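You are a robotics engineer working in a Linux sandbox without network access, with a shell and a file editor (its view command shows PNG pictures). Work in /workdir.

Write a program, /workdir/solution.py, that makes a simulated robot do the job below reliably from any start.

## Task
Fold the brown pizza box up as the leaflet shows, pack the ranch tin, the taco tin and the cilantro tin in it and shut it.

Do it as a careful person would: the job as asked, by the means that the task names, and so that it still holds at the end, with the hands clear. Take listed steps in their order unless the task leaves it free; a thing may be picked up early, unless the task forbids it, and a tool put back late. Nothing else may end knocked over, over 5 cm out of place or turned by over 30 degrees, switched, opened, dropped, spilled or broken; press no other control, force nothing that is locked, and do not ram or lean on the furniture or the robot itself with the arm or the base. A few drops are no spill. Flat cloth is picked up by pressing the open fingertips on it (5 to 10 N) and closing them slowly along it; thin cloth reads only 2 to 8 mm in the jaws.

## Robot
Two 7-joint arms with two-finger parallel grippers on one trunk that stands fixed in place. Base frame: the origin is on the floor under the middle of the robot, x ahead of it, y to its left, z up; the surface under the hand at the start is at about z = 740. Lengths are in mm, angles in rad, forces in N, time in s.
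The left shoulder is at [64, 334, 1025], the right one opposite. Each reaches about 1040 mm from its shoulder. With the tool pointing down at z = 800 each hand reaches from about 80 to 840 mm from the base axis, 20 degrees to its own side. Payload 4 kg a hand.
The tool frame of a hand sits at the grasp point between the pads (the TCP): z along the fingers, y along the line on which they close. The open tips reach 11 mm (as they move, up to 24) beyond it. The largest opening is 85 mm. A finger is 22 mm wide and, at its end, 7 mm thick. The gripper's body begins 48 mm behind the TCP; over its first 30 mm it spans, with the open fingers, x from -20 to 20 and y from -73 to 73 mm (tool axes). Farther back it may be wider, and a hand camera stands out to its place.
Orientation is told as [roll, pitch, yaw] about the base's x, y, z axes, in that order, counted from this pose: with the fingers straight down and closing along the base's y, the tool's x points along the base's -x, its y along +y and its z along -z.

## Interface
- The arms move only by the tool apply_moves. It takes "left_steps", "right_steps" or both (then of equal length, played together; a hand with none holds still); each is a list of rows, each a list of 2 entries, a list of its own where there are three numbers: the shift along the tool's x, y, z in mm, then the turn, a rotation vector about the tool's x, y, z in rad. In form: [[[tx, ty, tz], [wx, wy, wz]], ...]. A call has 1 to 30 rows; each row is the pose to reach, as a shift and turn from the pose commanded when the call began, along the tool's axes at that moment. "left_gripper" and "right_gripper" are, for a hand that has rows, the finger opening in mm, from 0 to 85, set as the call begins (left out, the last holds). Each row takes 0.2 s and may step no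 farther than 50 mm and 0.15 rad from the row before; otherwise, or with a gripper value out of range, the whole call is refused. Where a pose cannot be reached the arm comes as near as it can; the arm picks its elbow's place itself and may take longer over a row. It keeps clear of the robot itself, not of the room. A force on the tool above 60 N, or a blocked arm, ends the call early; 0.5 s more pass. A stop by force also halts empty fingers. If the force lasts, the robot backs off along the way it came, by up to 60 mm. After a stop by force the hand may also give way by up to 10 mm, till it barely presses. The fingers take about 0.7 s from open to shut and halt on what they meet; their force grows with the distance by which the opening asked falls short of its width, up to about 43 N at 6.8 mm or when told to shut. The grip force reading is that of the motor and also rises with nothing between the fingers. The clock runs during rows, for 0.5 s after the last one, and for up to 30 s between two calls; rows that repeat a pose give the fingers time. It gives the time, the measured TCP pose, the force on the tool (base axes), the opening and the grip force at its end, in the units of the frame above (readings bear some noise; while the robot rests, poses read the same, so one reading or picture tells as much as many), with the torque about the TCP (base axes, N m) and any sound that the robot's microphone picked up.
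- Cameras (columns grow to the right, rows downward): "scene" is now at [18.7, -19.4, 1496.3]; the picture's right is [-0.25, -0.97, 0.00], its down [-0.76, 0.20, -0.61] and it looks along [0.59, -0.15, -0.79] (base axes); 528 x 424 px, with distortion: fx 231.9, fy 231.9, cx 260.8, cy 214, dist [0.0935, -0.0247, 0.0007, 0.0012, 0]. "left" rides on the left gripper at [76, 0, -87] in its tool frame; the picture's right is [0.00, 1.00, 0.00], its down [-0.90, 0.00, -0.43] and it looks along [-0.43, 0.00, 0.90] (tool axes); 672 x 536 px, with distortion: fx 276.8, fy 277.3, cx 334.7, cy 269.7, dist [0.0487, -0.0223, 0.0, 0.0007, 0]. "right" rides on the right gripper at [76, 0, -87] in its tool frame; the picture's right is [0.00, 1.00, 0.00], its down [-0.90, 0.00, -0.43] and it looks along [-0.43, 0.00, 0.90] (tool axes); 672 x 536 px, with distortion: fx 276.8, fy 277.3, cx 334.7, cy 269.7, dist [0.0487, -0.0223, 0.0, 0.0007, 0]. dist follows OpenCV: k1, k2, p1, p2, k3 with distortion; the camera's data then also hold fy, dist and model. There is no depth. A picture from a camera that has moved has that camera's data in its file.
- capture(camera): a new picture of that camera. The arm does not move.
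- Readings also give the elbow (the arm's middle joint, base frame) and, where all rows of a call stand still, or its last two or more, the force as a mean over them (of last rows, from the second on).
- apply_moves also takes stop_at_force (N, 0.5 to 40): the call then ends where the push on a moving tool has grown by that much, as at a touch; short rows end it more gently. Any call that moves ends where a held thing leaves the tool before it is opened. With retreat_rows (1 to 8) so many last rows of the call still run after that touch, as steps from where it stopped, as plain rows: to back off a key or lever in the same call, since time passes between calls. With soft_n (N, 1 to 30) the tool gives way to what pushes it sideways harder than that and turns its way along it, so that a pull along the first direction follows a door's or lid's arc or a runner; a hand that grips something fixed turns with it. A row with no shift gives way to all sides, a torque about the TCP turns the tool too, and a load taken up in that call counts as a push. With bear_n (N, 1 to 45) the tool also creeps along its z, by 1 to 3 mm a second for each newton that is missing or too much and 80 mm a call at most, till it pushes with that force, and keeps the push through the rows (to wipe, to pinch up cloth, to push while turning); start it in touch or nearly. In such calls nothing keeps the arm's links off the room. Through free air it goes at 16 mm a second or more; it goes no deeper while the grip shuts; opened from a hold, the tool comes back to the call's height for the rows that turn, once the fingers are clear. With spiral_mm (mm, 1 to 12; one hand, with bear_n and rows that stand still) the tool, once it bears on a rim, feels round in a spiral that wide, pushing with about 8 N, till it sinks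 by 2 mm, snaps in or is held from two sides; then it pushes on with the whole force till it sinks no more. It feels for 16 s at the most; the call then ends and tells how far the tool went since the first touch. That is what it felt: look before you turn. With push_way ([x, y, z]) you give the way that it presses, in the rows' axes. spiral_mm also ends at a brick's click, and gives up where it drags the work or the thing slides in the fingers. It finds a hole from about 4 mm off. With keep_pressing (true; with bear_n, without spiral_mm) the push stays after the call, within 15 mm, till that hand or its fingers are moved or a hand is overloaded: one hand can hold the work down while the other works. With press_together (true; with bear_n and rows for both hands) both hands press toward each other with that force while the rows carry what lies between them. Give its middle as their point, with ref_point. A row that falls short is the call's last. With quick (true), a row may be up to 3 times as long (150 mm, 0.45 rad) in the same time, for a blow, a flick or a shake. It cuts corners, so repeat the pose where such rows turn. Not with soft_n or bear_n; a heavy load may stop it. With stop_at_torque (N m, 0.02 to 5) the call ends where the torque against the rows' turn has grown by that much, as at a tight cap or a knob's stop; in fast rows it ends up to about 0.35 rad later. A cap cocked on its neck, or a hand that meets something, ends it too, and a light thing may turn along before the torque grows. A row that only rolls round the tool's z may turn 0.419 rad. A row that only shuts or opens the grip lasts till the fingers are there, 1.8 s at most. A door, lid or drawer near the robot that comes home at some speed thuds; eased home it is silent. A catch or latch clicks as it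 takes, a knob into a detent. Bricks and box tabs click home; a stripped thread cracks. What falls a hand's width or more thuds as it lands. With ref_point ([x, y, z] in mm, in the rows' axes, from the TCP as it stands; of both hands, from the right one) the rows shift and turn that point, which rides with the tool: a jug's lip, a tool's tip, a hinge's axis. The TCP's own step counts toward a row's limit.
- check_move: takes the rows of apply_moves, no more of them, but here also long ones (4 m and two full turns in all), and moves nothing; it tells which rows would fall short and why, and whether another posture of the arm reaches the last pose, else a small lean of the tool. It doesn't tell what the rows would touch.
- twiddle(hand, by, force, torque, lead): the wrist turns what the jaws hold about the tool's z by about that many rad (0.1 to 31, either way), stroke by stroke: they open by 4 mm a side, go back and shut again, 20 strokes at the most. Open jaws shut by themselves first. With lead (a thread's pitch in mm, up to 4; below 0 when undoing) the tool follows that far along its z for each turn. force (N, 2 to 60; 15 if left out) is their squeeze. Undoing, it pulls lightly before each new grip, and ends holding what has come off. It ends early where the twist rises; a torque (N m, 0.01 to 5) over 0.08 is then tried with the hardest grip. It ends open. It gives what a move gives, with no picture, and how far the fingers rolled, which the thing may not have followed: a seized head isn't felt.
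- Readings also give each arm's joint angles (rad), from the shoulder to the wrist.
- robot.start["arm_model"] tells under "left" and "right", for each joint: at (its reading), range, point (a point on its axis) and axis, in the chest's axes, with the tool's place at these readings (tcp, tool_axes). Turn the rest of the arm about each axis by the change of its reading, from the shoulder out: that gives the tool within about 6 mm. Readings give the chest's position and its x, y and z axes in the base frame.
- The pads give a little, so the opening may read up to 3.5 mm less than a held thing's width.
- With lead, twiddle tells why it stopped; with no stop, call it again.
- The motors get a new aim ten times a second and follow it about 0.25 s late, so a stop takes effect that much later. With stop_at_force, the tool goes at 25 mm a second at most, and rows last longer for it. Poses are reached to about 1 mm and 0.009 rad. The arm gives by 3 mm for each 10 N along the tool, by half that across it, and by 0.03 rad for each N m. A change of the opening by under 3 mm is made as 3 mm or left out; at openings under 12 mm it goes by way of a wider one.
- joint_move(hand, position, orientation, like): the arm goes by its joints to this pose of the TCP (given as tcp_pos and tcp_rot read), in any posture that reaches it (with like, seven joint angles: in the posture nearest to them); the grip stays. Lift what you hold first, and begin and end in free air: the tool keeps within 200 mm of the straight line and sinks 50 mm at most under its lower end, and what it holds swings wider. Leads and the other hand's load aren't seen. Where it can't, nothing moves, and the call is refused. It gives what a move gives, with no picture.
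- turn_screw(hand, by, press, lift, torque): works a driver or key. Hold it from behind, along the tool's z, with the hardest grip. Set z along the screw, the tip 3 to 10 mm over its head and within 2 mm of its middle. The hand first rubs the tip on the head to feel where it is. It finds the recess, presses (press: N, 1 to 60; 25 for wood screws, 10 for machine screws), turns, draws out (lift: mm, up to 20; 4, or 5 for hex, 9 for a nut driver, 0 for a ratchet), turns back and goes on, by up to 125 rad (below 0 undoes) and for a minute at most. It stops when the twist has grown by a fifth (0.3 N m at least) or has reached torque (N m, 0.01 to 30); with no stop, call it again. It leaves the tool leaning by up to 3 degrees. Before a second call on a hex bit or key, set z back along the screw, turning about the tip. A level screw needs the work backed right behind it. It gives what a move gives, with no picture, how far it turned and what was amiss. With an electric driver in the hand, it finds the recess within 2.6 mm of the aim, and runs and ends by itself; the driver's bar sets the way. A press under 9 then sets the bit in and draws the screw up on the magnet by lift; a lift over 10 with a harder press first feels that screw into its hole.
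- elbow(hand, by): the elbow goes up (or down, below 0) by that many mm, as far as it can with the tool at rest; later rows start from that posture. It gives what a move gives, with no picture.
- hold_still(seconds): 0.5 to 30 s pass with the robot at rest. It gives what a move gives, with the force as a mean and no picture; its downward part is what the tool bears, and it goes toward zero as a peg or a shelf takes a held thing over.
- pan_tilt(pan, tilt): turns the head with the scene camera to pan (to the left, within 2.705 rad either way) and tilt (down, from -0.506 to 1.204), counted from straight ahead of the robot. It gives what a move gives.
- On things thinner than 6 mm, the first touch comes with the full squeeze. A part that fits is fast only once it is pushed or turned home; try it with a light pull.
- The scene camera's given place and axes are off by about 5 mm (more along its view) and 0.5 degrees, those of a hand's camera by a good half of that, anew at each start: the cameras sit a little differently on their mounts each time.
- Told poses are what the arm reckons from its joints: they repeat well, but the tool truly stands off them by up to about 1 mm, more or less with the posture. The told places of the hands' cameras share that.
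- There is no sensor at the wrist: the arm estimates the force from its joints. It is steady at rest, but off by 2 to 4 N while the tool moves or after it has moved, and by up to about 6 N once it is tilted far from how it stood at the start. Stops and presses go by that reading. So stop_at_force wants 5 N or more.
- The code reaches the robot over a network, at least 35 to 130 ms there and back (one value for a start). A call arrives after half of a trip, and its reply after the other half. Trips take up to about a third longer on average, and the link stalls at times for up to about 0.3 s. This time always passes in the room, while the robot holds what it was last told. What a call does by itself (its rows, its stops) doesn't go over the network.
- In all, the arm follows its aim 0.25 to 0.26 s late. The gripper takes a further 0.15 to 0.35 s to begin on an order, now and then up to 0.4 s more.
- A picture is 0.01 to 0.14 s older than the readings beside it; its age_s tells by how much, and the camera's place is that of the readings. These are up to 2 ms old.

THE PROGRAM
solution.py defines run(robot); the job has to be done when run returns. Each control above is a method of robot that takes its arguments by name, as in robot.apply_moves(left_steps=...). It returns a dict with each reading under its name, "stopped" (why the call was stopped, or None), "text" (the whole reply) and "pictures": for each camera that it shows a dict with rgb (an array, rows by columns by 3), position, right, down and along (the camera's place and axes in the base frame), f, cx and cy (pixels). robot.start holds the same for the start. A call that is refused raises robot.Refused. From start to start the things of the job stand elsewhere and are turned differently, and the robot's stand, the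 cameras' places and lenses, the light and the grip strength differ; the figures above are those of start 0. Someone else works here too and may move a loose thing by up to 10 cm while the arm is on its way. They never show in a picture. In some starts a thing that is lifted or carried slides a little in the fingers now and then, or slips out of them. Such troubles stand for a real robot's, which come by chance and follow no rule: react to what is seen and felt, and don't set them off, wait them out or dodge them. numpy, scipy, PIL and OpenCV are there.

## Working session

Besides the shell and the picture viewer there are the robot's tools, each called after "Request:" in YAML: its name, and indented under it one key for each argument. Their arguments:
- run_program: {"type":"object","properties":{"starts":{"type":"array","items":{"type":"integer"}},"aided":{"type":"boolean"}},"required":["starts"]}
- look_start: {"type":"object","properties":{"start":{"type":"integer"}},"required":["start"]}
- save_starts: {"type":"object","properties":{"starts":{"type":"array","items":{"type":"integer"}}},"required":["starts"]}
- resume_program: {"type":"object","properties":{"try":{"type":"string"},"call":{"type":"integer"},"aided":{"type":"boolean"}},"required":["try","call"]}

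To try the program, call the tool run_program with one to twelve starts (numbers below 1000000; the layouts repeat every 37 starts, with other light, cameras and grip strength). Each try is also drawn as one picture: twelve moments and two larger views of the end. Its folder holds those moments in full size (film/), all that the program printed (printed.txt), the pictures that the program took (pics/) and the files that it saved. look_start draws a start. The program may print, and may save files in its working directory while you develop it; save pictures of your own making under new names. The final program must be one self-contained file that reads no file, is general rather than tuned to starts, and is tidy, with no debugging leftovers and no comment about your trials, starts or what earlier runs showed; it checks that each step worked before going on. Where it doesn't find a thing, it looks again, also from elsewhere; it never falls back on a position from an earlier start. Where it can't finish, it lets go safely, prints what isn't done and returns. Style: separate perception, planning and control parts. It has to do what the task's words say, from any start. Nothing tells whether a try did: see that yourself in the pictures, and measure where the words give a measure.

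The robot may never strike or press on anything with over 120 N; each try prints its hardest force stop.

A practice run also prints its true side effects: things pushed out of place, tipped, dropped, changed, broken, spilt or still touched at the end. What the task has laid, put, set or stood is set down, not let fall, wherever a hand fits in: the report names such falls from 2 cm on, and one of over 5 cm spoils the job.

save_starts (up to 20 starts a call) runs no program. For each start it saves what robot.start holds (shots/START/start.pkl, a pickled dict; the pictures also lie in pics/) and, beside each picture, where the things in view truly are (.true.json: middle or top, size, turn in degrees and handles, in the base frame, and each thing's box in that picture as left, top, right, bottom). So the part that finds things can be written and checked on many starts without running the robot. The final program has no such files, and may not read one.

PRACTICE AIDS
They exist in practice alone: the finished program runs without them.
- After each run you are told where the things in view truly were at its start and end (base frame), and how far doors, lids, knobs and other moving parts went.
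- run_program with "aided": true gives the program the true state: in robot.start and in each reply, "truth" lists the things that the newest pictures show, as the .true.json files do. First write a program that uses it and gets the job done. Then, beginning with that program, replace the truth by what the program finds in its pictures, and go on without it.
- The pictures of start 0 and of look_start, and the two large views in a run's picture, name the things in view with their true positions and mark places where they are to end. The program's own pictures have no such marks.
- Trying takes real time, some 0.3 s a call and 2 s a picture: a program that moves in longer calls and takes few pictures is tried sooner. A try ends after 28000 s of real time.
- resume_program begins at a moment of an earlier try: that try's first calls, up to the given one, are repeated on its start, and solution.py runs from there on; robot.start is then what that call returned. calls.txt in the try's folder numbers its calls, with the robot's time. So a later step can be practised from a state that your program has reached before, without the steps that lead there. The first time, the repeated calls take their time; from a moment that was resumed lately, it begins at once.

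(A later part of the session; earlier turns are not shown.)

```bash
cd /workdir && ls && ls src dev && wc -l src/* && cat build && cat dev/x_front.py
```

```text
L
L2
S
S2
__pycache__
build
dev
mk
pics
runs
shots
solution.py
src
start0
v
dev:
final_085.py
flutes.pkl
geo.py
kin.py
lay.py
lib0.py
lib1.py
lib2.py
lib3.py
load.py
margins.py
o.png
o1.py
o2.py
o3.py
p1.py
p2.py
p3.py
p4.py
p5.py
p6.py
p7.py
p8.py
p9.py
peek.py
poses.json
snap.py
src_060
src_066
src_068
src_075
src_081
src_082
src_083
src_084
src_085
t1.py
t2.py
t3.py
t4.py
t_ear.py
t_flute.py
t_flute2.py
t_loose.py
t_reach.py
t_survey.py
tables.json
tail.py
templ.npy
top.py
vis.py
w1.py
w2.py
w3.py
w4.py
w5.py
x.py
x_front.py
x_shut.py
x_slip.py
x_true.py

src:
10_geometry.py
20_model.py
30_perception.py
32_folds.py
34_table.py
40_planning.py
50_control.py
60_job.py
   80 src/10_geometry.py
   81 src/20_model.py
  296 src/30_perception.py
   42 src/32_folds.py
  106 src/34_table.py
  333 src/40_planning.py
  295 src/50_control.py
  567 src/60_job.py
 1800 total
#!/bin/bash
# ./build            final program
# ./build dev [first last [statefile]] [< extra code]
cd /workdir; cat src/*.py > solution.py
if [ "$1" = dev ]; then
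  cat dev/tail.py >> solution.py
  echo "FIRST,LAST=${2:-0},${3:-99}" >> solution.py
  if [ -n "$4" ]; then python3 -c "import json,sys;print('STATE=',repr(json.load(open('$4'))))" >> solution.py; fi
  if [ -n "$X" ]; then cat $X >> solution.py; fi
fi
python3 -m py_compile solution.py; date
FINE=('roll_front',)
_rs=roll_stages
def roll_stages(h): raise SystemError('stop')
```

```bash
cd /workdir && cat src/40_planning.py
```

```text
# ======================================================================================
# Planning
#
# A path is a list of ways. A way tells, in some frame, where the fingertips are to be, the
# tool's axes, and the force that the work puts on them there, which the arm must allow for.
# The point meant lies "corner" mm along the tool's x from the middle of the fingertips.
# ======================================================================================

Way = namedtuple("Way", "tip R force corner gap", defaults=((0, 0, 0), 0.0, 0.0))

HALF_WIDTH, HALF_THICKNESS = 11.0, 5.0
# Each hand leans away from the other, with its camera on the outer side.
LEANING = {"left": tool_axes(270, -15), "right": tool_axes(90, 15)}
DRAG_SPOTS = {"left": [(0, 260), (60, 260), (60, 170), (60, 110)], "right": [(0, -112), (60, -112), (60, -50)]}
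TIN_PLACES = [(-44, -18), (0, 34), (44, -18)]
TIN_WIDTH = 2 * TIN_RADIUS
TIN_OPENING, TIN_GRIP, TIN_RELEASE = 68, 44, 61


def tip_reach(gap):
    """How far beyond the TCP the fingertips stand at this opening."""
    return np.sqrt(57.5 ** 2 - (gap / 2 - 5.6) ** 2) - 33.1


def leaning(hand, x, y, z, force=(0, 0, 0)):
    return Way((x, y, z), LEANING[hand], force, HALF_WIDTH)


def wrist_reach(frame, way, shoulder):
    return np.linalg.norm(frame.world(way.tip - 335 * way.R[:, 2]) - shoulder)


def plan_work_frames(blank, edge, clear_to, tins):
    """Where to fold the tray and where to fold the lid.

    The arms work best about 500 mm from the robot, but the bottom must stay on the table, the far
    side must keep off what stands behind the blank, and the front wall off the board.
    """
    nearest = (blank.x - 130 if edge is None else edge) + 80
    x = min(max(500, nearest), max(blank.x - 20, clear_to - 180))
    y = max(-30, max((foot[1] + 315 for foot in tins), default=blank.y + 30))
    return Frame(x, y, 0), Frame(x, max(-75, y - 100), 0)


def plan_drag_spot(hand, blank, shoulder):
    """Where a fingertip is to press on the blank: near its end, unless that is too close to the shoulder."""
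    for x, y in DRAG_SPOTS[hand]:
        if wrist_reach(blank, leaning(hand, x, y, 0), shoulder) > 310:
            break
    return x, y


def plan_drag(blank, goal):
    """The frames for the fingertips to follow, and where the blank should end: it lags behind them."""
    apart = blank.apart(goal)
    stroke = apart + min(0.5 * apart + 10, 40)
    return (blank.path_to(blank.toward(goal, stroke / apart), 25),
            blank.toward(goal, (0.66 * stroke - 8) / apart))


class Crease(namedtuple("Crease", "hinge inward length R half corner rise radius pushes draw", defaults=(0,))):
    """A panel that lies flat, with the way the closed fingers stand at its free edge.

    They push on that edge and go up on an arc, so that friction takes it along. Once they are up
    by "rise" and in by "draw", the panel stays up far enough for them to get under it and sweep it over.
    """

    def way(self, tip, force=(0, 0, 0)):
        return Way(tip, self.R, force, self.corner)

    def edge(self, outside=0.0, height=0.0):
        return self.hinge - self.inward * (self.length + self.half + outside) + height * UP

    def moved(self, shift):
        return self._replace(hinge=self.hinge + shift)

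    def approach(self):
        return [self.way(self.edge(7, 75)), self.way(self.edge(7, 15)), self.way(self.edge(7, 3)),
                self.way(self.edge(7), 3 * UP), self.way(self.edge(1), 3 * UP - 2 * self.inward),
                self.way(self.edge(), 3 * UP - 6 * self.inward)]

    def arc(self, height):
        return height * UP + self.inward * (self.radius - np.sqrt(self.radius ** 2 - max(0, height - 3) ** 2))

    def lift_from(self, height):
        """The shifts that take the fingers on along the arc from this height."""
        heights = [h for h in (2, 4, 6, 8, *range(11, 50, 3)) if height + 1 < h < self.rise - 1]
        return [self.arc(h) - self.arc(height) for h in heights + [self.rise] * 2]

    def let_go(self):
        return [self.way(self.edge(10, 0.6 * self.rise)), self.way(self.edge(11, 10))]

    def sweep(self, angle, push):
        """The fingers behind the panel at this angle, pushing it on."""
        sin, cos = np.sin(angle * DEG), np.cos(angle * DEG)
        along, normal = UP * sin - self.inward * cos, self.inward * sin + UP * cos
        on_hinge = self.hinge + (UP - normal) * CARD / 2 - self.inward * self.half
        if angle > 90:
            return self.way(on_hinge + along * (self.length - np.interp(angle, [90, 135, 175], [14, 11, 8])),
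                            -push * normal)
        tip = on_hinge + along * self.length - 14 * UP
        tip[2] = max(tip[2], CARD / 2)
        return self.way(tip, -push * (self.inward * (1 + cos) + 0.3 * cos * UP))

    def sweep_over(self, end):
        angles = [a for a in (23, 29, 36, 44, 53, 64, 77, 90, 102, 114, 126, 138, 150, 162) if a < end - 4]
        entry = [self.sweep(14, -2), self.sweep(16, 0), self.sweep(17, 2.5), self.sweep(18, 5)]
        return entry + [self.sweep(a, 5) for a in angles + [end]]

    def sweep_back(self, end):
        ways = [self.sweep(a, 0) for a in (155, 135, 115, 98, 80, 64) if a < end - 5]
        return ways + [self.way(ways[-1].tip + 65 * UP)]

    def angle_at(self, tip):
        """The panel's angle, from where the fingers stand on it past the upright."""
        return 177.5 - np.arctan2(tip[2] - CARD / 2, (tip - self.hinge) @ self.inward + self.half) / DEG


def side_crease(sx):
    return Crease(vec(sx * SIDE_X, -20, 0), -sx * EX, SIDE_LENGTH, LEANING["right"],
                  HALF_THICKNESS, HALF_WIDTH, 31, SIDE_LENGTH, (17, 19.5, 22))


def wing_crease(sx):
    return Crease(vec(sx * LID_X, 240, 0), -sx * EX, WING_LENGTH, LEANING["left"],
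                  HALF_THICKNESS, HALF_WIDTH, 26, WING_LENGTH, (16, 18.5, 21))


FRONT_CREASE = Crease(vec(0, -WALL_Y, 0), EY, FRONT_LENGTH, tool_axes(90, 2),
                      HALF_WIDTH, 0, 47, 66, (13,), draw=21)
FLAP_CREASE = Crease(vec(0, FLAP_Y, 0), -EY, FLAP_LENGTH, tool_axes(270, 2),
                     HALF_WIDTH, 0, 26, FLAP_LENGTH, (16, 18.5, 21))


def ear_paths(hand, sx, sy):
    """Round an ear from the outside until it lies along its side, and the way back."""
    def path(*points):
        return [Way((sx * x, sy * y, z), LEANING[hand]) for x, y, z in points]

    out = 122 if sy < 0 else 117
    there = path((145, 92, 85), (145, 92, 22), (135, 108, 22), (118, out, 22), (95, out, 22), (70, 108, 22),
                 (57, 86, 22), (60, 62, 22), (72, 48, 22), *[(80, 45, 22)] * 10)
    back = path((70, 50, 22), (58, 66, 22), (56, 88, 22), (62, 108, 22), (66, 118, 22), (66, 118, 85))
    return there, back


def straighten_path(sx):
    """Push a side upright from the outside."""
    return [leaning("right", sx * x, -30, z) for x, z in
            ((135, 95), (135, 32), (110, 32), (97, 32), (97, 32), (115, 32), (125, 40), (125, 95))]


def front_sweep_path():
    """Raise the front wall with the fingers' flat side, which grips the edge and then gets deep behind it."""
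    def way(tip, lean):
        return Way(tip, tool_axes(90, lean), corner=-HALF_WIDTH)

    def at_edge(angle, lean, under, push):
        edge = vec(0, -137, 2) + turn(EX, -angle) @ vec(0, -54, 0)
        return way(edge + turn(EX, lean) @ vec(0, push, -under), lean)

    def on_arc(angle, lean, radius=64):
        return way(vec(0, -WALL_Y, CARD / 2) + turn(EX, -angle) @ vec(0, -radius, 0), lean)

    entry = ((8, 3, 7, -8), (8, 3, 7, 0), (10, 4, 7, 2), (15, 9, 7, 3), (22, 17, 8, 3), (32, 23, 12, 3),
             (42, 25, 18, 2), (53, 25, 25, 1), (64, 25, 31, -1))
    over = ((27, 25), (37, 25), (48, 22), (60, 18), (72, 14), (84, 10), (94, 5), *[(99, 0)] * 4)
    return ([at_edge(*step) for step in entry] + [on_arc(*step) for step in over]
            + [on_arc(angle, 0, 70) for angle in (88, 70, 52)] + [way((0, -165, 66), 0)])


def astride_front(inner_y, z, gap, force=(0, 0, 0), lean=0.0):
    """The open fingers at the front wall, told by the one that is, or will be, inside the box."""
    R = tool_axes(180, lean)
    return Way(vec(0, inner_y, z) - turn(EX, lean) @ EY * gap / 2, R, force, 0, gap)


def roll_stages(half_rolled):
    """Openings and paths that roll the inner wall over the ears and down into the tray.

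    One finger rolls it while the other backs the front wall. The tool leans while it presses down,
    because an open finger curls up under a push along its length.
    """
    if half_rolled:
        onto = [(85, (-70, 160, 35), (-70, 74, 35), (-55, 75, 35), (-40, 82, 35), (-28, 90, 35), (-18, 93, 35)),
                (50, *[(-47, 73, 35)] * 4)]
    else:
        onto = [(50, (-165, 66, 8), (-145, 68, 10), (-128, 76, 14), (-110, 84, 20), (-92, 87, 26), (-75, 85, 30),
                 (-59, 78, 30))]
    down = [(50, (-48, 68, 28), (-42, 57, 23), (-41, 47, 17), (-42, 38, 12)),
            (42, (-45, 33, 8), (-47, 29, 5), (-48, 27, 3), (-48, 27, 3)),
            (34, *[(-56, 20, 0)] * 4),
            (27, *[(-62, z, 0) for z in (14, 8, 5, 5)])]
    return [(gap, [astride_front(y, z, gap, lean=lean) for y, z, lean in steps]) for gap, *steps in onto + down]


def on_rim(lean, press=20.0, height=0.0):
    """The right fingertips on the top of the front wall, and a little over its inner edge."""
    return Way((0, RIM_Y - 0.8, RIM_Z + height), tool_axes(90, lean), (0, -min(5, press / 4), press))


def pinching_front(tilt=0.0, press=0.0):
    """The right fingers shut on the front wall, with the box tipped up on its front edge."""
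    way, pivot, R = astride_front(-78.2, 9, 10, (0, 0, press)), vec(0, -WALL_Y - CARD / 2, 0), turn(EX, tilt)
    return way._replace(tip=pivot + R @ (way.tip - pivot), R=R @ way.R)


def lid_plane(angle, slack):
    """The lid's hinge, length axis and inner normal when it has swung up by this angle in all."""
    wall = min(angle - min(angle, slack), 90)
    hinge = vec(0, WALL_Y, CARD / 2) + turn(EX, wall) @ EY * WALL_HEIGHT
    return hinge, turn(EX, angle) @ EY, turn(EX, angle) @ UP


def under_lid(angle, length, push=2.0):
    """The left fingers behind a lid of this length, lifting it: first by its edge, then by its face.

    They slide up along the edge as they go, which spares the lid's own crease.
    """
    R = tool_axes(270, -30)
    hinge, along, normal = lid_plane(angle, min(18, angle / 2))
    down, face = R[:, 2], -R[:, 0]
    if normal @ down >= 0:
        on_face = hinge + (length - np.interp(angle, [60, 90], [25, 38])) * along
        return Way(on_face - normal * (CARD / 2 - push) - HALF_WIDTH * face, R)
    edge = hinge + length * along - normal * CARD / 2
    under = min(np.interp(angle, [18, 55], [50, 25]), (edge[2] - HALF_WIDTH * face[2] - 8) / -down[2])
    return Way(edge - face * (HALF_WIDTH - push) + down * under, R)


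def behind_lid(height):
    """The left fingers clear of the lid's end, and upright enough to spare what stands beside the table."""
    return Way((0, FLAP_Y + FLAP_LENGTH + 22, height), tool_axes(270, -5))


def over_lid(y):
    return Way((0, y, 215), tool_axes(270, -5))


def lay_back_path():
    """Down with the raised lid onto the table."""
    R, hinge = tool_axes(270, -5), vec(0, WALL_Y, CARD)
    arc = [Way(hinge + turn(EX, angle) @ EY * 195, R, corner=HALF_WIDTH) for angle in (56, 46, 36, 26, 17, 9, 3)]
    return arc + [Way(hinge + 195 * EY, R, 5 * UP, HALF_WIDTH)]


def on_lid(angle, push=2.0):
    """The left fingertips on the middle of the lid's outside, shutting it."""
    R = tool_axes(270, -30)
    hinge, along, normal = lid_plane(angle, 10)
    face = -R[:, 0]
    tip = hinge + 85 * along - normal * (CARD / 2 - push) - HALF_WIDTH * face
    if angle > 150:
        tip -= normal * 2 * HALF_WIDTH * abs(normal @ face)
    return Way(tip, R)


def tin_tool(heading, tilt):
    """A tool that points along this heading and down, with the line of the fingers level."""
    return turn(UP, heading) @ turn(EY, -tilt) @ POINTING_DOWN


def about_tin(foot, R, tilt):
    """The fingers about a tin that they grip at this tilt, their lower corner just off its base."""
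    height = 2.5 + HALF_WIDTH * np.sin(tilt * DEG)
    beyond = (TIN_HEIGHT / 2 - height) / np.cos(tilt * DEG)
    return Way(foot + TIN_HEIGHT / 2 * UP + beyond * R[:, 2], R, gap=TIN_WIDTH)


def over_tin(foot, grip, height):
    """The fingers this far above their place on a tin, for a grip given as heading and tilt."""
    return about_tin(foot + height * UP, tin_tool(*grip), grip[1])


def holding_tin(tilt, x, y, height):
    """A tin that was gripped at this tilt, held with the tool more upright, to stay clear of the rim."""
    lean = max(min(tilt, 15), tilt - 12)
    return about_tin(vec(x, y, height + TIN_RADIUS * np.sin((tilt - lean) * DEG)), tin_tool(0, lean), tilt)


def plan_tin_lift(foot, box):
    """How high a tin is to be lifted from here: over the other tins, and over the rim if that is near."""
    near_box = np.abs(box.local(TABLE.world(foot))[:2]).max() < 150
    return RIM_Z + 15 - foot[2] if near_box else TIN_HEIGHT + 12


def hand_blocks(gap):
    """Blocks that enclose a hand, by their lower and upper corners in tool axes from the fingertips."""
    blocks = ((-11, 11, gap / 2 + 7, 0, 20), (-12, 12, gap / 2 + 16, 20, 45), (-20, 20, 73, 45, 100),
              (-48, 48, 48, 100, 335), (20, 100, 35, 80, 125))
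    return (np.array([(x, -y, -back) for x, _, y, _, back in blocks]),
            np.array([(x, y, -front) for _, x, y, front, _ in blocks]))


def crowding(way, obstacles, margin=5.0):
    """How far the worst of these points reaches into the room that the hand needs."""
    lower, upper = hand_blocks(TIN_OPENING)
    points = ((obstacles - way.tip) @ way.R)[:, None]
    return max(0.0, margin + np.minimum(points - lower, upper - points).min(2).max())


def tin_obstacles(foot, others, wall_y, box):
    """Points on the other tins, on the tray's rim, and on the wall that may stand beyond the tins."""
    around, along = np.linspace(0, 2 * np.pi, 24), np.linspace(-1, 1, 25)
    ring = np.c_[TIN_RADIUS * np.cos(around), TIN_RADIUS * np.sin(around), np.full(24, TIN_HEIGHT)]
    rim = [(x, y, RIM_Z) for t in along for side in (1, -1) for x, y in ((side * 90, t * 85), (t * 90, side * 79))]
    wall = [(foot[0] + 200 * t, wall_y, z) for t in along for z in range(20, 340, 20)]
    return np.vstack([*[other + ring for other in others], TABLE.local(box.world(rim)), wall])


def plan_tin_grip(foot, obstacles, shoulder):
    """The heading and tilt to take a tin with: within reach, clear of all else, and leaning off the wall."""
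    def cost(grip):
        overreach = max(0, wrist_reach(TABLE, over_tin(foot, grip, 60), shoulder) - 700)
        return grip[1] + abs(grip[0] + 60) / 10 + 2 * overreach + 4 * crowding(over_tin(foot, grip, 0), obstacles)

    return min(((heading, tilt) for heading in range(-150, 21, 10) for tilt in range(10, 39, 4)), key=cost)


def lies_packed(place):
    """Whether a tin at this place of the box frame leaves room for the wings, the flap and the back wall."""
    return abs(place[0]) < 53 and -40 < place[1] < 47


def plan_tin_place(wanted, taken):
    """The place nearest to the wanted one that leaves room for the fingers beside the tins that are in."""
    def cost(place):
        near = [max(0, 2 * TIN_RADIUS + 12 - np.hypot(place[0] - x, max(0, abs(place[1] - y) - 6))) for x, y in taken]
        return np.hypot(*(place - vec(*wanted))) + 20 * sum(near)

    return min((vec(x, y) for x in range(-44, 45, 4) for y in range(-22, 39, 4)), key=cost)
```

```bash
cd /workdir && cat src/60_job.py
```

```text
# ======================================================================================
# The job
# ======================================================================================

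# The middle of the table in front of the robot, about which the blank is searched for.
WORK_AREA = Frame(540, -40, 0)
# The least angle at which a panel, let go, counts as folded.
FOLDED = {"side": 83, "ear": 76, "wing": 83, "flap": 48, "wall": 22}


class Job:
    TRIES = 4

    def __init__(self, robot):
        self.rig = Rig(robot)
        self.left, self.right = self.rig.left, self.rig.right
        self.attempt = 0
        self.frame = self.tray_frame = self.lid_frame = None
        self.angles = {}
        self.tins, self.first_seen, self.packed, self.slipped = {}, {}, {}, set()
        self.edge = self.wall_y = self.grip_tilt = None

    def steps(self):
        return [
            ("finding the blank", self.survey),
            ("lining up the cameras", self.calibrate),
            ("laying the blank out", self.lay_out),
            ("folding the sides", self.fold_sides),
            ("folding the back ears", self.fold_back_ears),
            ("folding the front ears", self.fold_front_ears),
            ("rolling the front wall", self.roll_front),
            ("locking the front wall", self.lock_front),
            ("raising the back wall", self.raise_back),
            ("folding the wings and the flap", self.fold_lid_edges),
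            ("raising the lid", self.raise_lid),
            *[(f"packing the {name} tin", partial(self.pack, name)) for name in TIN_COLOURS],
            ("checking the tins", self.check_tins),
            ("shutting the lid", self.shut),
        ]

    def run(self):
        steps = self.steps()
        for number, (what, step) in enumerate(steps):
            if not self.do(what, step):
                print("Not done: " + ", ".join(name for name, _ in steps[number:]) + ".")
                return
        print("The box is folded, packed and shut.")

    def do(self, what, step):
        """Try a step till it works, as long as both hands get clear after each failure."""
        for self.attempt in range(self.TRIES):
            try:
                step()
                return True
            except Trouble as trouble:
                print(f"Trouble with {what}: {trouble}.")
            last = self.attempt == self.TRIES - 1
            # One hand may be caught under the other, so the first gets a second go.
            self.let_go(self.right, last)
            if not all([self.let_go(self.left, last), self.let_go(self.right, last)]):
                break
        return False

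    def let_go(self, arm, for_good):
        """Lift a hand off the card. A tin is kept for the next try, or else set down."""
        try:
            arm.aim = arm.unloaded()
            if arm is self.right and self.holds_tin():
                if not for_good:
                    arm.rise(RIM_Z + 25)
                    return True
                arm.touch_down(TABLE, Way(arm.tip(TABLE) * (1, 1, 0), arm.aim.R, gap=TIN_WIDTH))
                arm.grip(TIN_RELEASE)
            elif 1.5 < arm.gap < 20:
                arm.grip(30)
            arm.rise(130)
            arm.aim = arm.pose
            return True
        except Trouble as trouble:
            print(f"The {arm.name} hand is not clear: {trouble}.")
            return False

    # ---- looking

    def look(self, arm, unsure=()):
        """Find the box again from where a hand is, leaving out the panels whose angles are unsure."""
        def sure(name):
            return not any(hangs_from(name, root) for root in unsure)

        for _ in range(3):
            picture = arm.look()
            fit = find_box(picture, self.angles, [self.frame], sure)
            if fit.quality < 0.62 or fit.support < 12:
                guesses = search_box(picture, self.angles, self.frame, 130, 30, sure)
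                fit = find_box(picture, self.angles, [self.frame, *guesses], sure)
            if fit.quality > 0.45 and fit.support > 12:
                self.frame = fit.frame
                return picture
            arm.move(Pose(arm.aim.p + 50 * UP, arm.aim.R))
        raise Trouble("the box is not to be seen")

    def folded(self, name):
        return self.angles.get(name, 0) >= FOLDED[name.split()[-1]]

    def check_folds(self, picture, names):
        for name in names:
            self.angles[name] = measure_fold(picture, self.frame, self.angles, name)
        for name in names:
            if not self.folded(name):
                raise Trouble(f"the {name} shows at {self.angles[name]:.0f} degrees")

    def note_sides(self, picture):
        for name in pair("side"):
            self.angles[name] = measure_fold(picture, self.frame, self.angles, name) or self.angles[name]

    def note_tins(self, picture):
        for name in TIN_COLOURS:
            tin = find_tin(picture, name)
            if tin and tin.likeness > 0.45 and np.hypot(*tin.foot[:2]) < 1150:
                if name not in self.tins or tin.likeness > self.tins[name].likeness:
                    self.tins[name] = tin

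    # ---- the blank

    def survey(self):
        shown, pictures, fits = self.rig.robot.start["pictures"], [], []

        def study(picture):
            pictures.append(picture)
            self.note_tins(picture)
            fits.append(find_box(picture, {}, search_box(picture, {}, WORK_AREA, 260, 50)))

        study(Picture(shown["left"]))
        study(Picture(shown["right"]))
        for arm, x, y in ((self.left, 450, 0), (self.right, 520, -290), (self.left, 600, 100), (self.left, 330, 0)):
            if any(fit.quality > 0.52 and fit.support > 45 for fit in fits) and len(self.tins) == len(TIN_COLOURS):
                break
            arm.follow(TABLE, Way((x, y, 300), tool_axes(0)))
            study(arm.look())
        best = max(fits, key=Fit.merit)
        if best.support < 35 or best.quality < 0.45:
            raise Trouble("the blank is not to be seen")
        if len(self.tins) < len(TIN_COLOURS):
            raise Trouble("not all the tins are to be seen")
        self.frame = best.frame
        self.first_seen = {name: tin.foot for name, tin in self.tins.items()}
        self.wall_y = min(foot[1] for foot in self.first_seen.values()) - 66
        self.edge = find_table_edge(pictures + [Picture(shown["scene"], cast=np.zeros(3))], self.frame)

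    def calibrate(self):
        """Find how each hand's camera sits, from views of the blank with the hand spun about."""
        self.right.travel(TABLE, Way((420, -260, 280), tool_axes(0)))
        self.right.swing(TABLE, Way((400, -280, 250), tool_axes(270)))
        self.left.swing(self.frame, Way((0, 110, 170), tool_axes(90)))
        seen = []
        for arm, views, rest in (
            (self.left, ((0, 60, 90), (-70, 60, 180), (0, 100, 270)), leaning("left", 0, 260, 130)),
            (self.right, ((0, -90, 270), (-70, -30, 180), (0, 10, 90)), leaning("right", 0, -110, 130)),
        ):
            arm.mount, pictures = None, []
            for x, y, spin in views:
                arm.travel(self.frame, Way((x, y, 130), tool_axes(spin)), grip=0)
                pictures.append(self.look(arm))
            fit = fit_box(pictures, {}, self.frame, calibrate=True)
            if fit.quality < 0.55:
                raise Trouble("the views of the blank do not agree")
            self.frame, arm.mount, arm.cast = fit.frame, fit.mount, measure_cast(pictures, fit.frame)
            arm.travel(self.frame, rest)
            seen += pictures
        self.tray_frame, self.lid_frame = plan_work_frames(
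            self.frame, self.edge, find_clear_depth(seen, self.frame), [tin.foot for tin in self.tins.values()])

    def lay_out(self):
        """Slide the blank, under a fingertip at either end, to where it is to be folded."""
        goal, spots = self.tray_frame, {}

        def move_both(frames, heights, force=0):
            self.rig.play({arm: [arm.pose_for(frame, leaning(arm.name, *spot, CARD + height, (0, 0, force)))
                                 for frame in frames for height in heights] for arm, spot in spots.items()})

        for _ in range(14):
            for arm in self.rig.arms:
                spots[arm] = plan_drag_spot(arm.name, self.frame, arm.chain.shoulder)
                arm.travel(self.frame, leaning(arm.name, *spots[arm], 100))
            expected = self.frame
            self.look(self.right)
            if self.frame.apart(goal) < 14:
                return
            if self.frame.apart(expected) < 35:
                path, end = plan_drag(self.frame, goal)
                move_both([self.frame], (80, 45, 15, 4, 0))
                move_both([self.frame], (0, 0), 10)
                move_both(path, (0,), 10)
                move_both(path[-1:], (0, 15, 55, 95))
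                self.frame = end
        raise Trouble("the blank does not follow the fingers")

    # ---- the tray

    def fold_sides(self):
        arm = self.right
        arm.travel(self.frame, leaning("right", 0, -120, 130))
        self.look(arm, pair("side"))
        holder = Holder(self.left, self.frame, 35, 45)
        for sx in (1, -1):
            name = paired("side", sx)
            if not self.folded(name):
                self.fold_side(sx, holder)
                arm.travel(self.frame, leaning("right", sx * 70, -80, 110), leaning("right", sx * 30, -70, 90))
                self.angles.update({name: 90, paired("front ear", sx): -32, paired("back ear", sx): -32})
                self.check_folds(self.look(arm, [name]), [name])
        holder.release()
        arm.travel(self.frame, leaning("right", 0, -90, 110))

    def fold_side(self, sx, holder):
        """The card springs back, so the side is pressed well past the upright."""
        arm, frame, crease = self.right, holder.frame, side_crease(sx)
        holder.brace(9 * crease.inward)
        arm.travel(frame, leaning("right", sx * 130, -110, 110))
        if self.angles.get(paired("side", sx), 0) < 30:
            crease = raise_edge(arm, frame, crease, holder)
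        aim = 144
        arm.follow(frame, *crease.sweep_over(134), crease.sweep(140, 12), *[crease.sweep(aim, 18)] * 2)
        for _ in range(5):
            aim += np.clip(0.8 * (151 - crease.angle_at(arm.tip(frame, crease.corner))), -6, 4)
            arm.follow(frame, *[crease.sweep(aim, 18)] * 4)
        arm.follow(frame, crease.sweep(141, 6), *crease.sweep_back(141))

    def fold_ear(self, arm, sx, sy):
        there, back = ear_paths(arm.name, sx, sy)
        arm.follow(self.frame, *there, step=20)
        arm.follow(self.frame, *back, step=25)

    def fold_back_ears(self):
        arm, ears = self.left, pair("back ear")
        arm.travel(self.frame, leaning("left", 0, 130, 110))
        self.look(arm, ears)
        holder = Holder(self.right, self.frame, -35, 18)
        for sx in (1, -1):
            if not self.folded(paired("back ear", sx)):
                self.fold_ear(arm, sx, 1)
        holder.release()
        self.right.travel(self.frame, leaning("right", 0, -110, 120))
        arm.travel(self.frame, leaning("left", 0, 80 - 8 * self.attempt, 90))
        self.angles.update(dict.fromkeys(pair("side"), 80) | dict.fromkeys(ears, 96))
        picture = self.look(arm, pair("side"))
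        self.note_sides(picture)
        self.check_folds(picture, ears)

    def fold_front_ears(self):
        """Folding the ears leans the sides out, so these are pushed upright again, too."""
        arm, ears = self.right, pair("front ear")
        arm.travel(self.frame, leaning("right", 0, -110, 120))
        self.look(arm, pair("side"))
        holder = Holder(self.left, self.frame, 35, 25)
        for sx in (-1, 1):
            clear = leaning("right", sx * 110, -120, 100)
            arm.travel(self.frame, clear)
            if not self.folded(paired("front ear", sx)):
                self.fold_ear(arm, sx, -1)
            arm.follow(self.frame, clear, *straighten_path(sx), clear, step=25)
        holder.release()
        self.left.travel(self.frame, leaning("left", 0, 150, 130))
        arm.travel(self.frame, leaning("right", 0, -60 + 8 * self.attempt, 90))
        self.angles.update(dict.fromkeys(pair("side"), 90) | dict.fromkeys(ears, 95))
        picture = self.look(arm, pair("side"))
        self.note_sides(picture)
        self.check_folds(picture, ears)
        # An error in the box's place adds to one side's angle what it takes from the other's.
        if np.mean([self.angles[name] for name in pair("side")]) < FOLDED["side"] + 3:
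            raise Trouble("the sides still lean out")

    def roll_front(self):
        arm, half_rolled = self.right, "inner wall" in self.angles
        if self.folded("front wall"):
            return
        if self.attempt:
            self.left.travel(self.frame, leaning("left", 0, 150, 130))
            arm.travel(self.frame, leaning("right", 0, -40, 130), grip=0)
            self.look(arm, ["front wall"])
        frame = self.frame
        arm.rise(130)
        arm.swing(frame, Way((0, -200, 130), FRONT_CREASE.R), swivel=0.85)
        holder = Holder(self.left, frame, 40, 45)
        if not half_rolled:
            holder.brace(8 * EY)
            raise_edge(arm, frame, FRONT_CREASE, holder)
            arm.follow(frame, *front_sweep_path())
        holder.brace(3 * EY)
        stages = roll_stages(half_rolled)
        arm.travel(frame, stages[0][1][0], grip=stages[0][0])
        for gap, ways in stages:
            arm.follow(frame, *ways, grip=gap, step=15)
        for height, pull in ((6, 0), (6, 0), (6, 0), (9, 0), (12, 0), (9, 12), (9, -12), (6, 0), (6, 0)):
            arm.follow(frame, *[astride_front(-69, height, 20, (0, pull, 0))] * 7, grip=0)
            if arm.gap < 12:
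                break
        if arm.gap < 6:
            raise Trouble("the front wall got away from the fingers")
        if arm.gap > 12:
            self.angles.update({"front wall": 15, "wall top": 57, "inner wall": 35})
            arm.grip(85, 6)
            raise Trouble("the inner wall does not go home")
        self.angles.update(dict.fromkeys(["front wall", *pair("side"), *pair("front ear")], 90))
        self.angles.update({"wall top": 85, "inner wall": 95})
        arm.follow(frame, *[pinching_front()] * 3)
        holder.release()
        self.left.travel(frame, leaning("left", 0, 240, 130))
        arm.follow(self.lid_frame, pinching_front(), step=15)
        self.frame = self.lid_frame
        arm.follow(self.frame, *[astride_front(-53, 10, 60)] * 5, astride_front(-53, 100, 60), grip=60)

    def view_tray(self):
        self.right.rise(100)
        self.right.travel(self.frame, leaning("right", 0, -30, 130), grip=0)
        return self.look(self.right, ["back wall"])

    def lock_front(self):
        """Press the front wall's top till the inner wall's tabs click into their slots."""
        if self.attempt:
            self.pinch_front()
            self.unpinch_front()
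        self.view_tray()
        for x in (0, 50, -50):
            if self.rig.clicks >= 2:
                return
            frame = Frame(*self.frame.world((x, 0, 0))[:2], self.frame.yaw)
            presses = [on_rim(0, press) for press in (0, 8, 16, 24, 24, 8)]
            self.right.follow(frame, *[on_rim(0, 0, height) for height in (60, 30, 5)], *presses,
                              on_rim(0, 0, 10), on_rim(0, 0, 60))
        if self.rig.clicks < 2:
            raise Trouble("the tabs did not click")

    # ---- the lid

    def pinch_front(self):
        arm = self.right
        self.view_tray()
        arm.travel(self.frame, astride_front(-65, 100, 36), grip=36)
        arm.follow(self.frame, astride_front(-65, 60, 36), astride_front(-65, 18, 36), step=25)
        arm.follow(self.frame, *[pinching_front()] * 6, grip=0)
        if not 6 < arm.gap < 12:
            raise Trouble("the fingers missed the front wall")

    def unpinch_front(self):
        self.right.follow(self.frame, *[astride_front(-65, 12, 36)] * 5, astride_front(-65, 100, 36), grip=36)

    def swing_lid_up(self, length):
        """Tip the box so that the left fingers get under the lid, and sweep the lid upright."""
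        arm, frame = self.left, self.frame
        arm.rise(170)
        arm.travel(frame, behind_lid(200), behind_lid(25), grip=0)
        self.right.follow(frame, *[pinching_front(tilt, 4) for tilt in (0, 3, 6, 9, 11)])
        arm.follow(frame, under_lid(19, length, -6), step=20)
        self.right.follow(frame, *[pinching_front(tilt, 8) for tilt in (8, 5, 2, 0)])
        angles = (*range(22, 60, 5), *range(65, 101, 10), *[108] * 6)
        arm.follow(frame, *[under_lid(angle, length) for angle in angles], step=20)
        arm.follow(frame, *[under_lid(angle, length, 0) for angle in (95, 80, 65, 50, 40)],
                   under_lid(36, length, -25), step=30)
        arm.travel(frame, over_lid(320), over_lid(200))
        self.angles["lid"] = 4
        self.check_folds(arm.look(), ["back wall"])

    def raise_back(self):
        """Crease the back wall, then lay the lid back so that the table can bear it for its own folds."""
        self.pinch_front()
        self.swing_lid_up(LID_LENGTH + FLAP_LENGTH)
        self.left.follow(self.frame, *lay_back_path(), step=30)
        self.rig.wait(3)
        self.left.travel(self.frame, leaning("left", 0, 240, 140))
        self.angles.update({"back wall": 1, "lid": 0})
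        self.unpinch_front()

    def fold_lid_edges(self):
        arm, view = self.left, leaning("left", 0, 220, 140)
        folds = {"far wing": (wing_crease(1), 168, 4), "near wing": (wing_crease(-1), 168, 4),
                 "flap": (FLAP_CREASE, 115, 3)}
        arm.travel(self.frame, view)
        self.look(arm, folds)
        arm.travel(self.frame, leaning("left", 0, 340, 120))
        self.right.travel(self.frame, leaning("right", 0, -60, 130), leaning("right", 0, 195, 130), grip=0)
        holder = Holder(self.right, self.frame, 195, 35, above=100)
        for name, (crease, end, dwell) in folds.items():
            if not self.folded(name):
                clear = crease.way(vec(crease.edge()[0], 320, 110))
                holder.brace(7 * crease.inward)
                arm.travel(self.frame, clear)
                if self.angles.get(name, 0) < 30:
                    crease = raise_edge(arm, self.frame, crease, holder)
                arm.follow(self.frame, *crease.sweep_over(end), crease.sweep(end, 5))
                self.rig.wait(dwell)
                arm.follow(self.frame, *crease.sweep_back(end), clear)
                self.angles[name] = 0.57 * end
        arm.travel(self.frame, leaning("left", 0, 340, 120))
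        holder.release(110)
        self.right.travel(self.frame, leaning("right", 0, 150, 130), leaning("right", 0, -60, 130))
        arm.travel(self.frame, view)
        self.check_folds(self.look(arm, folds), folds)

    def raise_lid(self):
        self.pinch_front()
        self.swing_lid_up(LID_LENGTH + 1)
        self.left.travel(self.frame, over_lid(320), behind_lid(200))
        self.unpinch_front()

    # ---- the tins

    def pack(self, name):
        """A tin that has slipped is taken up and set in its place afresh, even if it fell into the box."""
        self.packed.pop(name, None)
        if self.holds_tin():
            self.place_tin(name)
        else:
            self.tins[name] = self.seek_tin(name)
            if name in self.slipped or not lies_packed(self.frame.local(self.tins[name].foot)):
                self.slipped.discard(name)
                self.pick_tin(name)
                self.place_tin(name)
        self.note_packed(self.view_tray(), name)
        if name not in self.packed:
            raise Trouble(f"the {name} tin does not lie well in the box")

    def check_tins(self):
        picture = self.view_tray()
        for name in TIN_COLOURS:
            self.packed.pop(name, None)
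            self.note_packed(picture, name)
        for name in TIN_COLOURS:
            if name not in self.packed:
                self.pack(name)

    def note_packed(self, picture, name):
        tin = find_tin(picture, name, CARD)
        if tin and tin.likeness > 0.6:
            self.tins[name], place = tin, self.frame.local(tin.foot)[:2]
            if lies_packed(place):
                self.packed[name] = place

    def seek_tin(self, name):
        """Look for a tin where it was last seen, then about the board and the box."""
        arm, last = self.right, self.tins[name].foot
        places = [last, (last + self.frame.origin) / 2, self.frame.origin, self.first_seen[name],
                  self.frame.world((-120, -150, 0)), self.frame.world((120, -150, 0))]
        arm.rise(130)
        arm.grip(TIN_OPENING)
        for heading in (-80, -30):
            for x, y, _ in places:
                view = Way((min(x, 720), max(y + 60, self.wall_y + 130), 160), tin_tool(heading, 10))
                arm.swing(TABLE, view, swivel=0.25)
                tin = find_standing_tin(arm.look(), name, self.frame)
                if tin and tin.likeness > 0.5:
                    return tin
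        raise Trouble(f"the {name} tin is not to be seen")

    def tins_stand_at(self, feet, name):
        """Look from over a tin whether it and its neighbours still stand where they were thought to."""
        picture = self.right.look()
        for other in self.tins.keys() - self.packed.keys() - {name}:
            seen = find_standing_tin(picture, other, self.frame)
            self.tins[other] = seen if seen and seen.likeness > 0.8 else self.tins[other]
        self.tins[name] = find_standing_tin(picture, name, self.frame) or self.seek_tin(name)
        return all(np.linalg.norm(TABLE.local(self.tins[key].foot) - feet[key]) < 10 for key in feet)

    def approach_tin(self, name):
        """Come down over a tin, and give the heading and tilt to grip it with."""
        arm = self.right
        for _ in range(5):
            feet = {key: TABLE.local(tin.foot) for key, tin in self.tins.items()}
            others = [feet[key] for key in feet if key != name]
            obstacles = tin_obstacles(feet[name], others, self.wall_y, self.frame)
            grip = plan_tin_grip(feet[name], obstacles, arm.chain.shoulder)
            arm.travel(TABLE, over_tin(feet[name], grip, 60), grip=TIN_OPENING)
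            if self.tins_stand_at(feet, name):
                arm.touch_down(TABLE, over_tin(feet[name], grip, 24), force=10)
                if self.tins_stand_at(feet, name):
                    return grip
            arm.rise(70)
        raise Trouble(f"the {name} tin is not found in the same place twice")

    def pick_tin(self, name):
        grip = self.approach_tin(name)
        arm, foot, self.grip_tilt = self.right, TABLE.local(self.tins[name].foot), grip[1]
        for height in (22, 0):
            arm.touch_down(TABLE, over_tin(foot, grip, height), force=10)
            if arm.tip(TABLE)[2] > over_tin(foot, grip, height + 10).tip[2]:
                raise Trouble(f"the fingers did not get down beside the {name} tin")
        arm.grip(TIN_GRIP, 5)
        self.carry(name, TABLE, over_tin(foot, grip, 8), over_tin(foot, grip, plan_tin_lift(foot, self.frame)))

    def holds_tin(self):
        return self.right.opening == TIN_GRIP and abs(self.right.gap - TIN_WIDTH) < 4.5

    def carry(self, name, frame, *ways):
        arrived = self.holds_tin() and self.right.follow(frame, *ways, step=30, may_stop=True)
        if not (arrived and self.holds_tin()):
            self.tins[name] = Tin(TABLE.world(self.right.tip(TABLE) * (1, 1, 0)), 0.0)
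            self.slipped.add(name)
            raise Trouble(f"the {name} tin is not safe in the fingers")

    def place_tin(self, name):
        """Carry a tin low, lift it over the rim, look for room, and set it down."""
        arm, holding = self.right, partial(holding_tin, self.grip_tilt)
        wanted = TIN_PLACES[sorted(self.tins, key=lambda other: self.first_seen[other][0]).index(name)]
        if arm.tip(self.frame)[2] < RIM_Z + 12:
            self.carry(name, self.frame, holding(0, -165, 42), holding(-10, -135, RIM_Z + 15))
        self.carry(name, self.frame, holding(-25, -10, RIM_Z + 15))
        picture = self.look(arm, ["back wall"])
        for other in self.packed:
            self.note_packed(picture, other)
        place = plan_tin_place(wanted, self.packed.values())
        foot = arm.tip(self.frame) - holding(0, 0, 0).tip
        held = find_tin(picture, name, foot[2])
        slid = self.frame.local(held.foot) - foot if held and held.likeness > 0.6 else np.zeros(3)
        x, y = place - np.clip(slid[:2], -15, 15)
        self.carry(name, self.frame, holding(x, y, RIM_Z + 15), holding(x, y, 30))
        for force in (7, 10):
            arm.touch_down(self.frame, holding(x, y, -4), force)
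            if arm.tip(self.frame)[2] < holding(x, y, CARD + 15).tip[2]:
                break
        else:
            raise Trouble(f"the {name} tin does not get down to the bottom")
        self.tins[name] = Tin(self.frame.world((*place, CARD)), 0.0)
        arm.grip(TIN_RELEASE)
        arm.rise(120)

    # ---- shutting

    def shut(self):
        """The right fingers hold the front wall and guide the flap in, while the left ones bring the lid down."""
        left, right = self.left, self.right
        if self.attempt:
            right.travel(self.frame, leaning("right", 0, -150, 130), grip=0)
            left.travel(self.frame, over_lid(320), behind_lid(200), grip=0)
            self.view_tray()
        frame = self.frame
        rim = Frame(*frame.world(1.5 * self.attempt * EY)[:2], frame.yaw)

        def lower_lid(angle, lean=None):
            paths = {left: left.through([left.pose_for(frame, on_lid(angle))], 15)}
            if lean is not None:
                paths[right] = right.through([right.pose_for(rim, on_rim(lean))], 15)
            self.rig.play(paths)
            if left.force(frame)[2] > 28:
                raise Trouble("the lid is caught")

        right.follow(rim, *[on_rim(15, 0, height) for height in (60, 30, 5)],
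                     *[on_rim(15, press) for press in (0, 8, 16, 20)], on_rim(20), on_rim(25), grip=0)
        left.follow(frame, under_lid(36, LID_LENGTH, -25), under_lid(38, LID_LENGTH, -4))
        left.follow(frame, *[under_lid(angle, LID_LENGTH) for angle in range(44, 81, 9)],
                    *[on_lid(angle) for angle in (*range(80, 151, 10), 154)], step=20)
        for angle, lean in ((153, 18), (151, 11), (149, 4), (148, -3), (153, -3), (157, -3), (161, -3),
                            (165, -2), (168, 2), (171, 7), (173, 13)):
            lower_lid(angle, lean)
        right.follow(rim, on_rim(15, 8), on_rim(15, 0), on_rim(15, 0, 6), leaning("right", 0, -105, 70),
                     leaning("right", 0, -130, 120))
        for angle in (176, 179, 181):
            lower_lid(angle)
        left.rise(150)
        left.travel(frame, leaning("left", 0, 250, 200))
        right.travel(frame, leaning("right", 0, -50, 110))
        if not lid_is_down(self.look(right, ["back wall"]), self.frame, self.angles):
            raise Trouble("the lid does not stay down")
        right.travel(frame, leaning("right", 0, -130, 200))


def run(robot):
    Job(robot).run()
```

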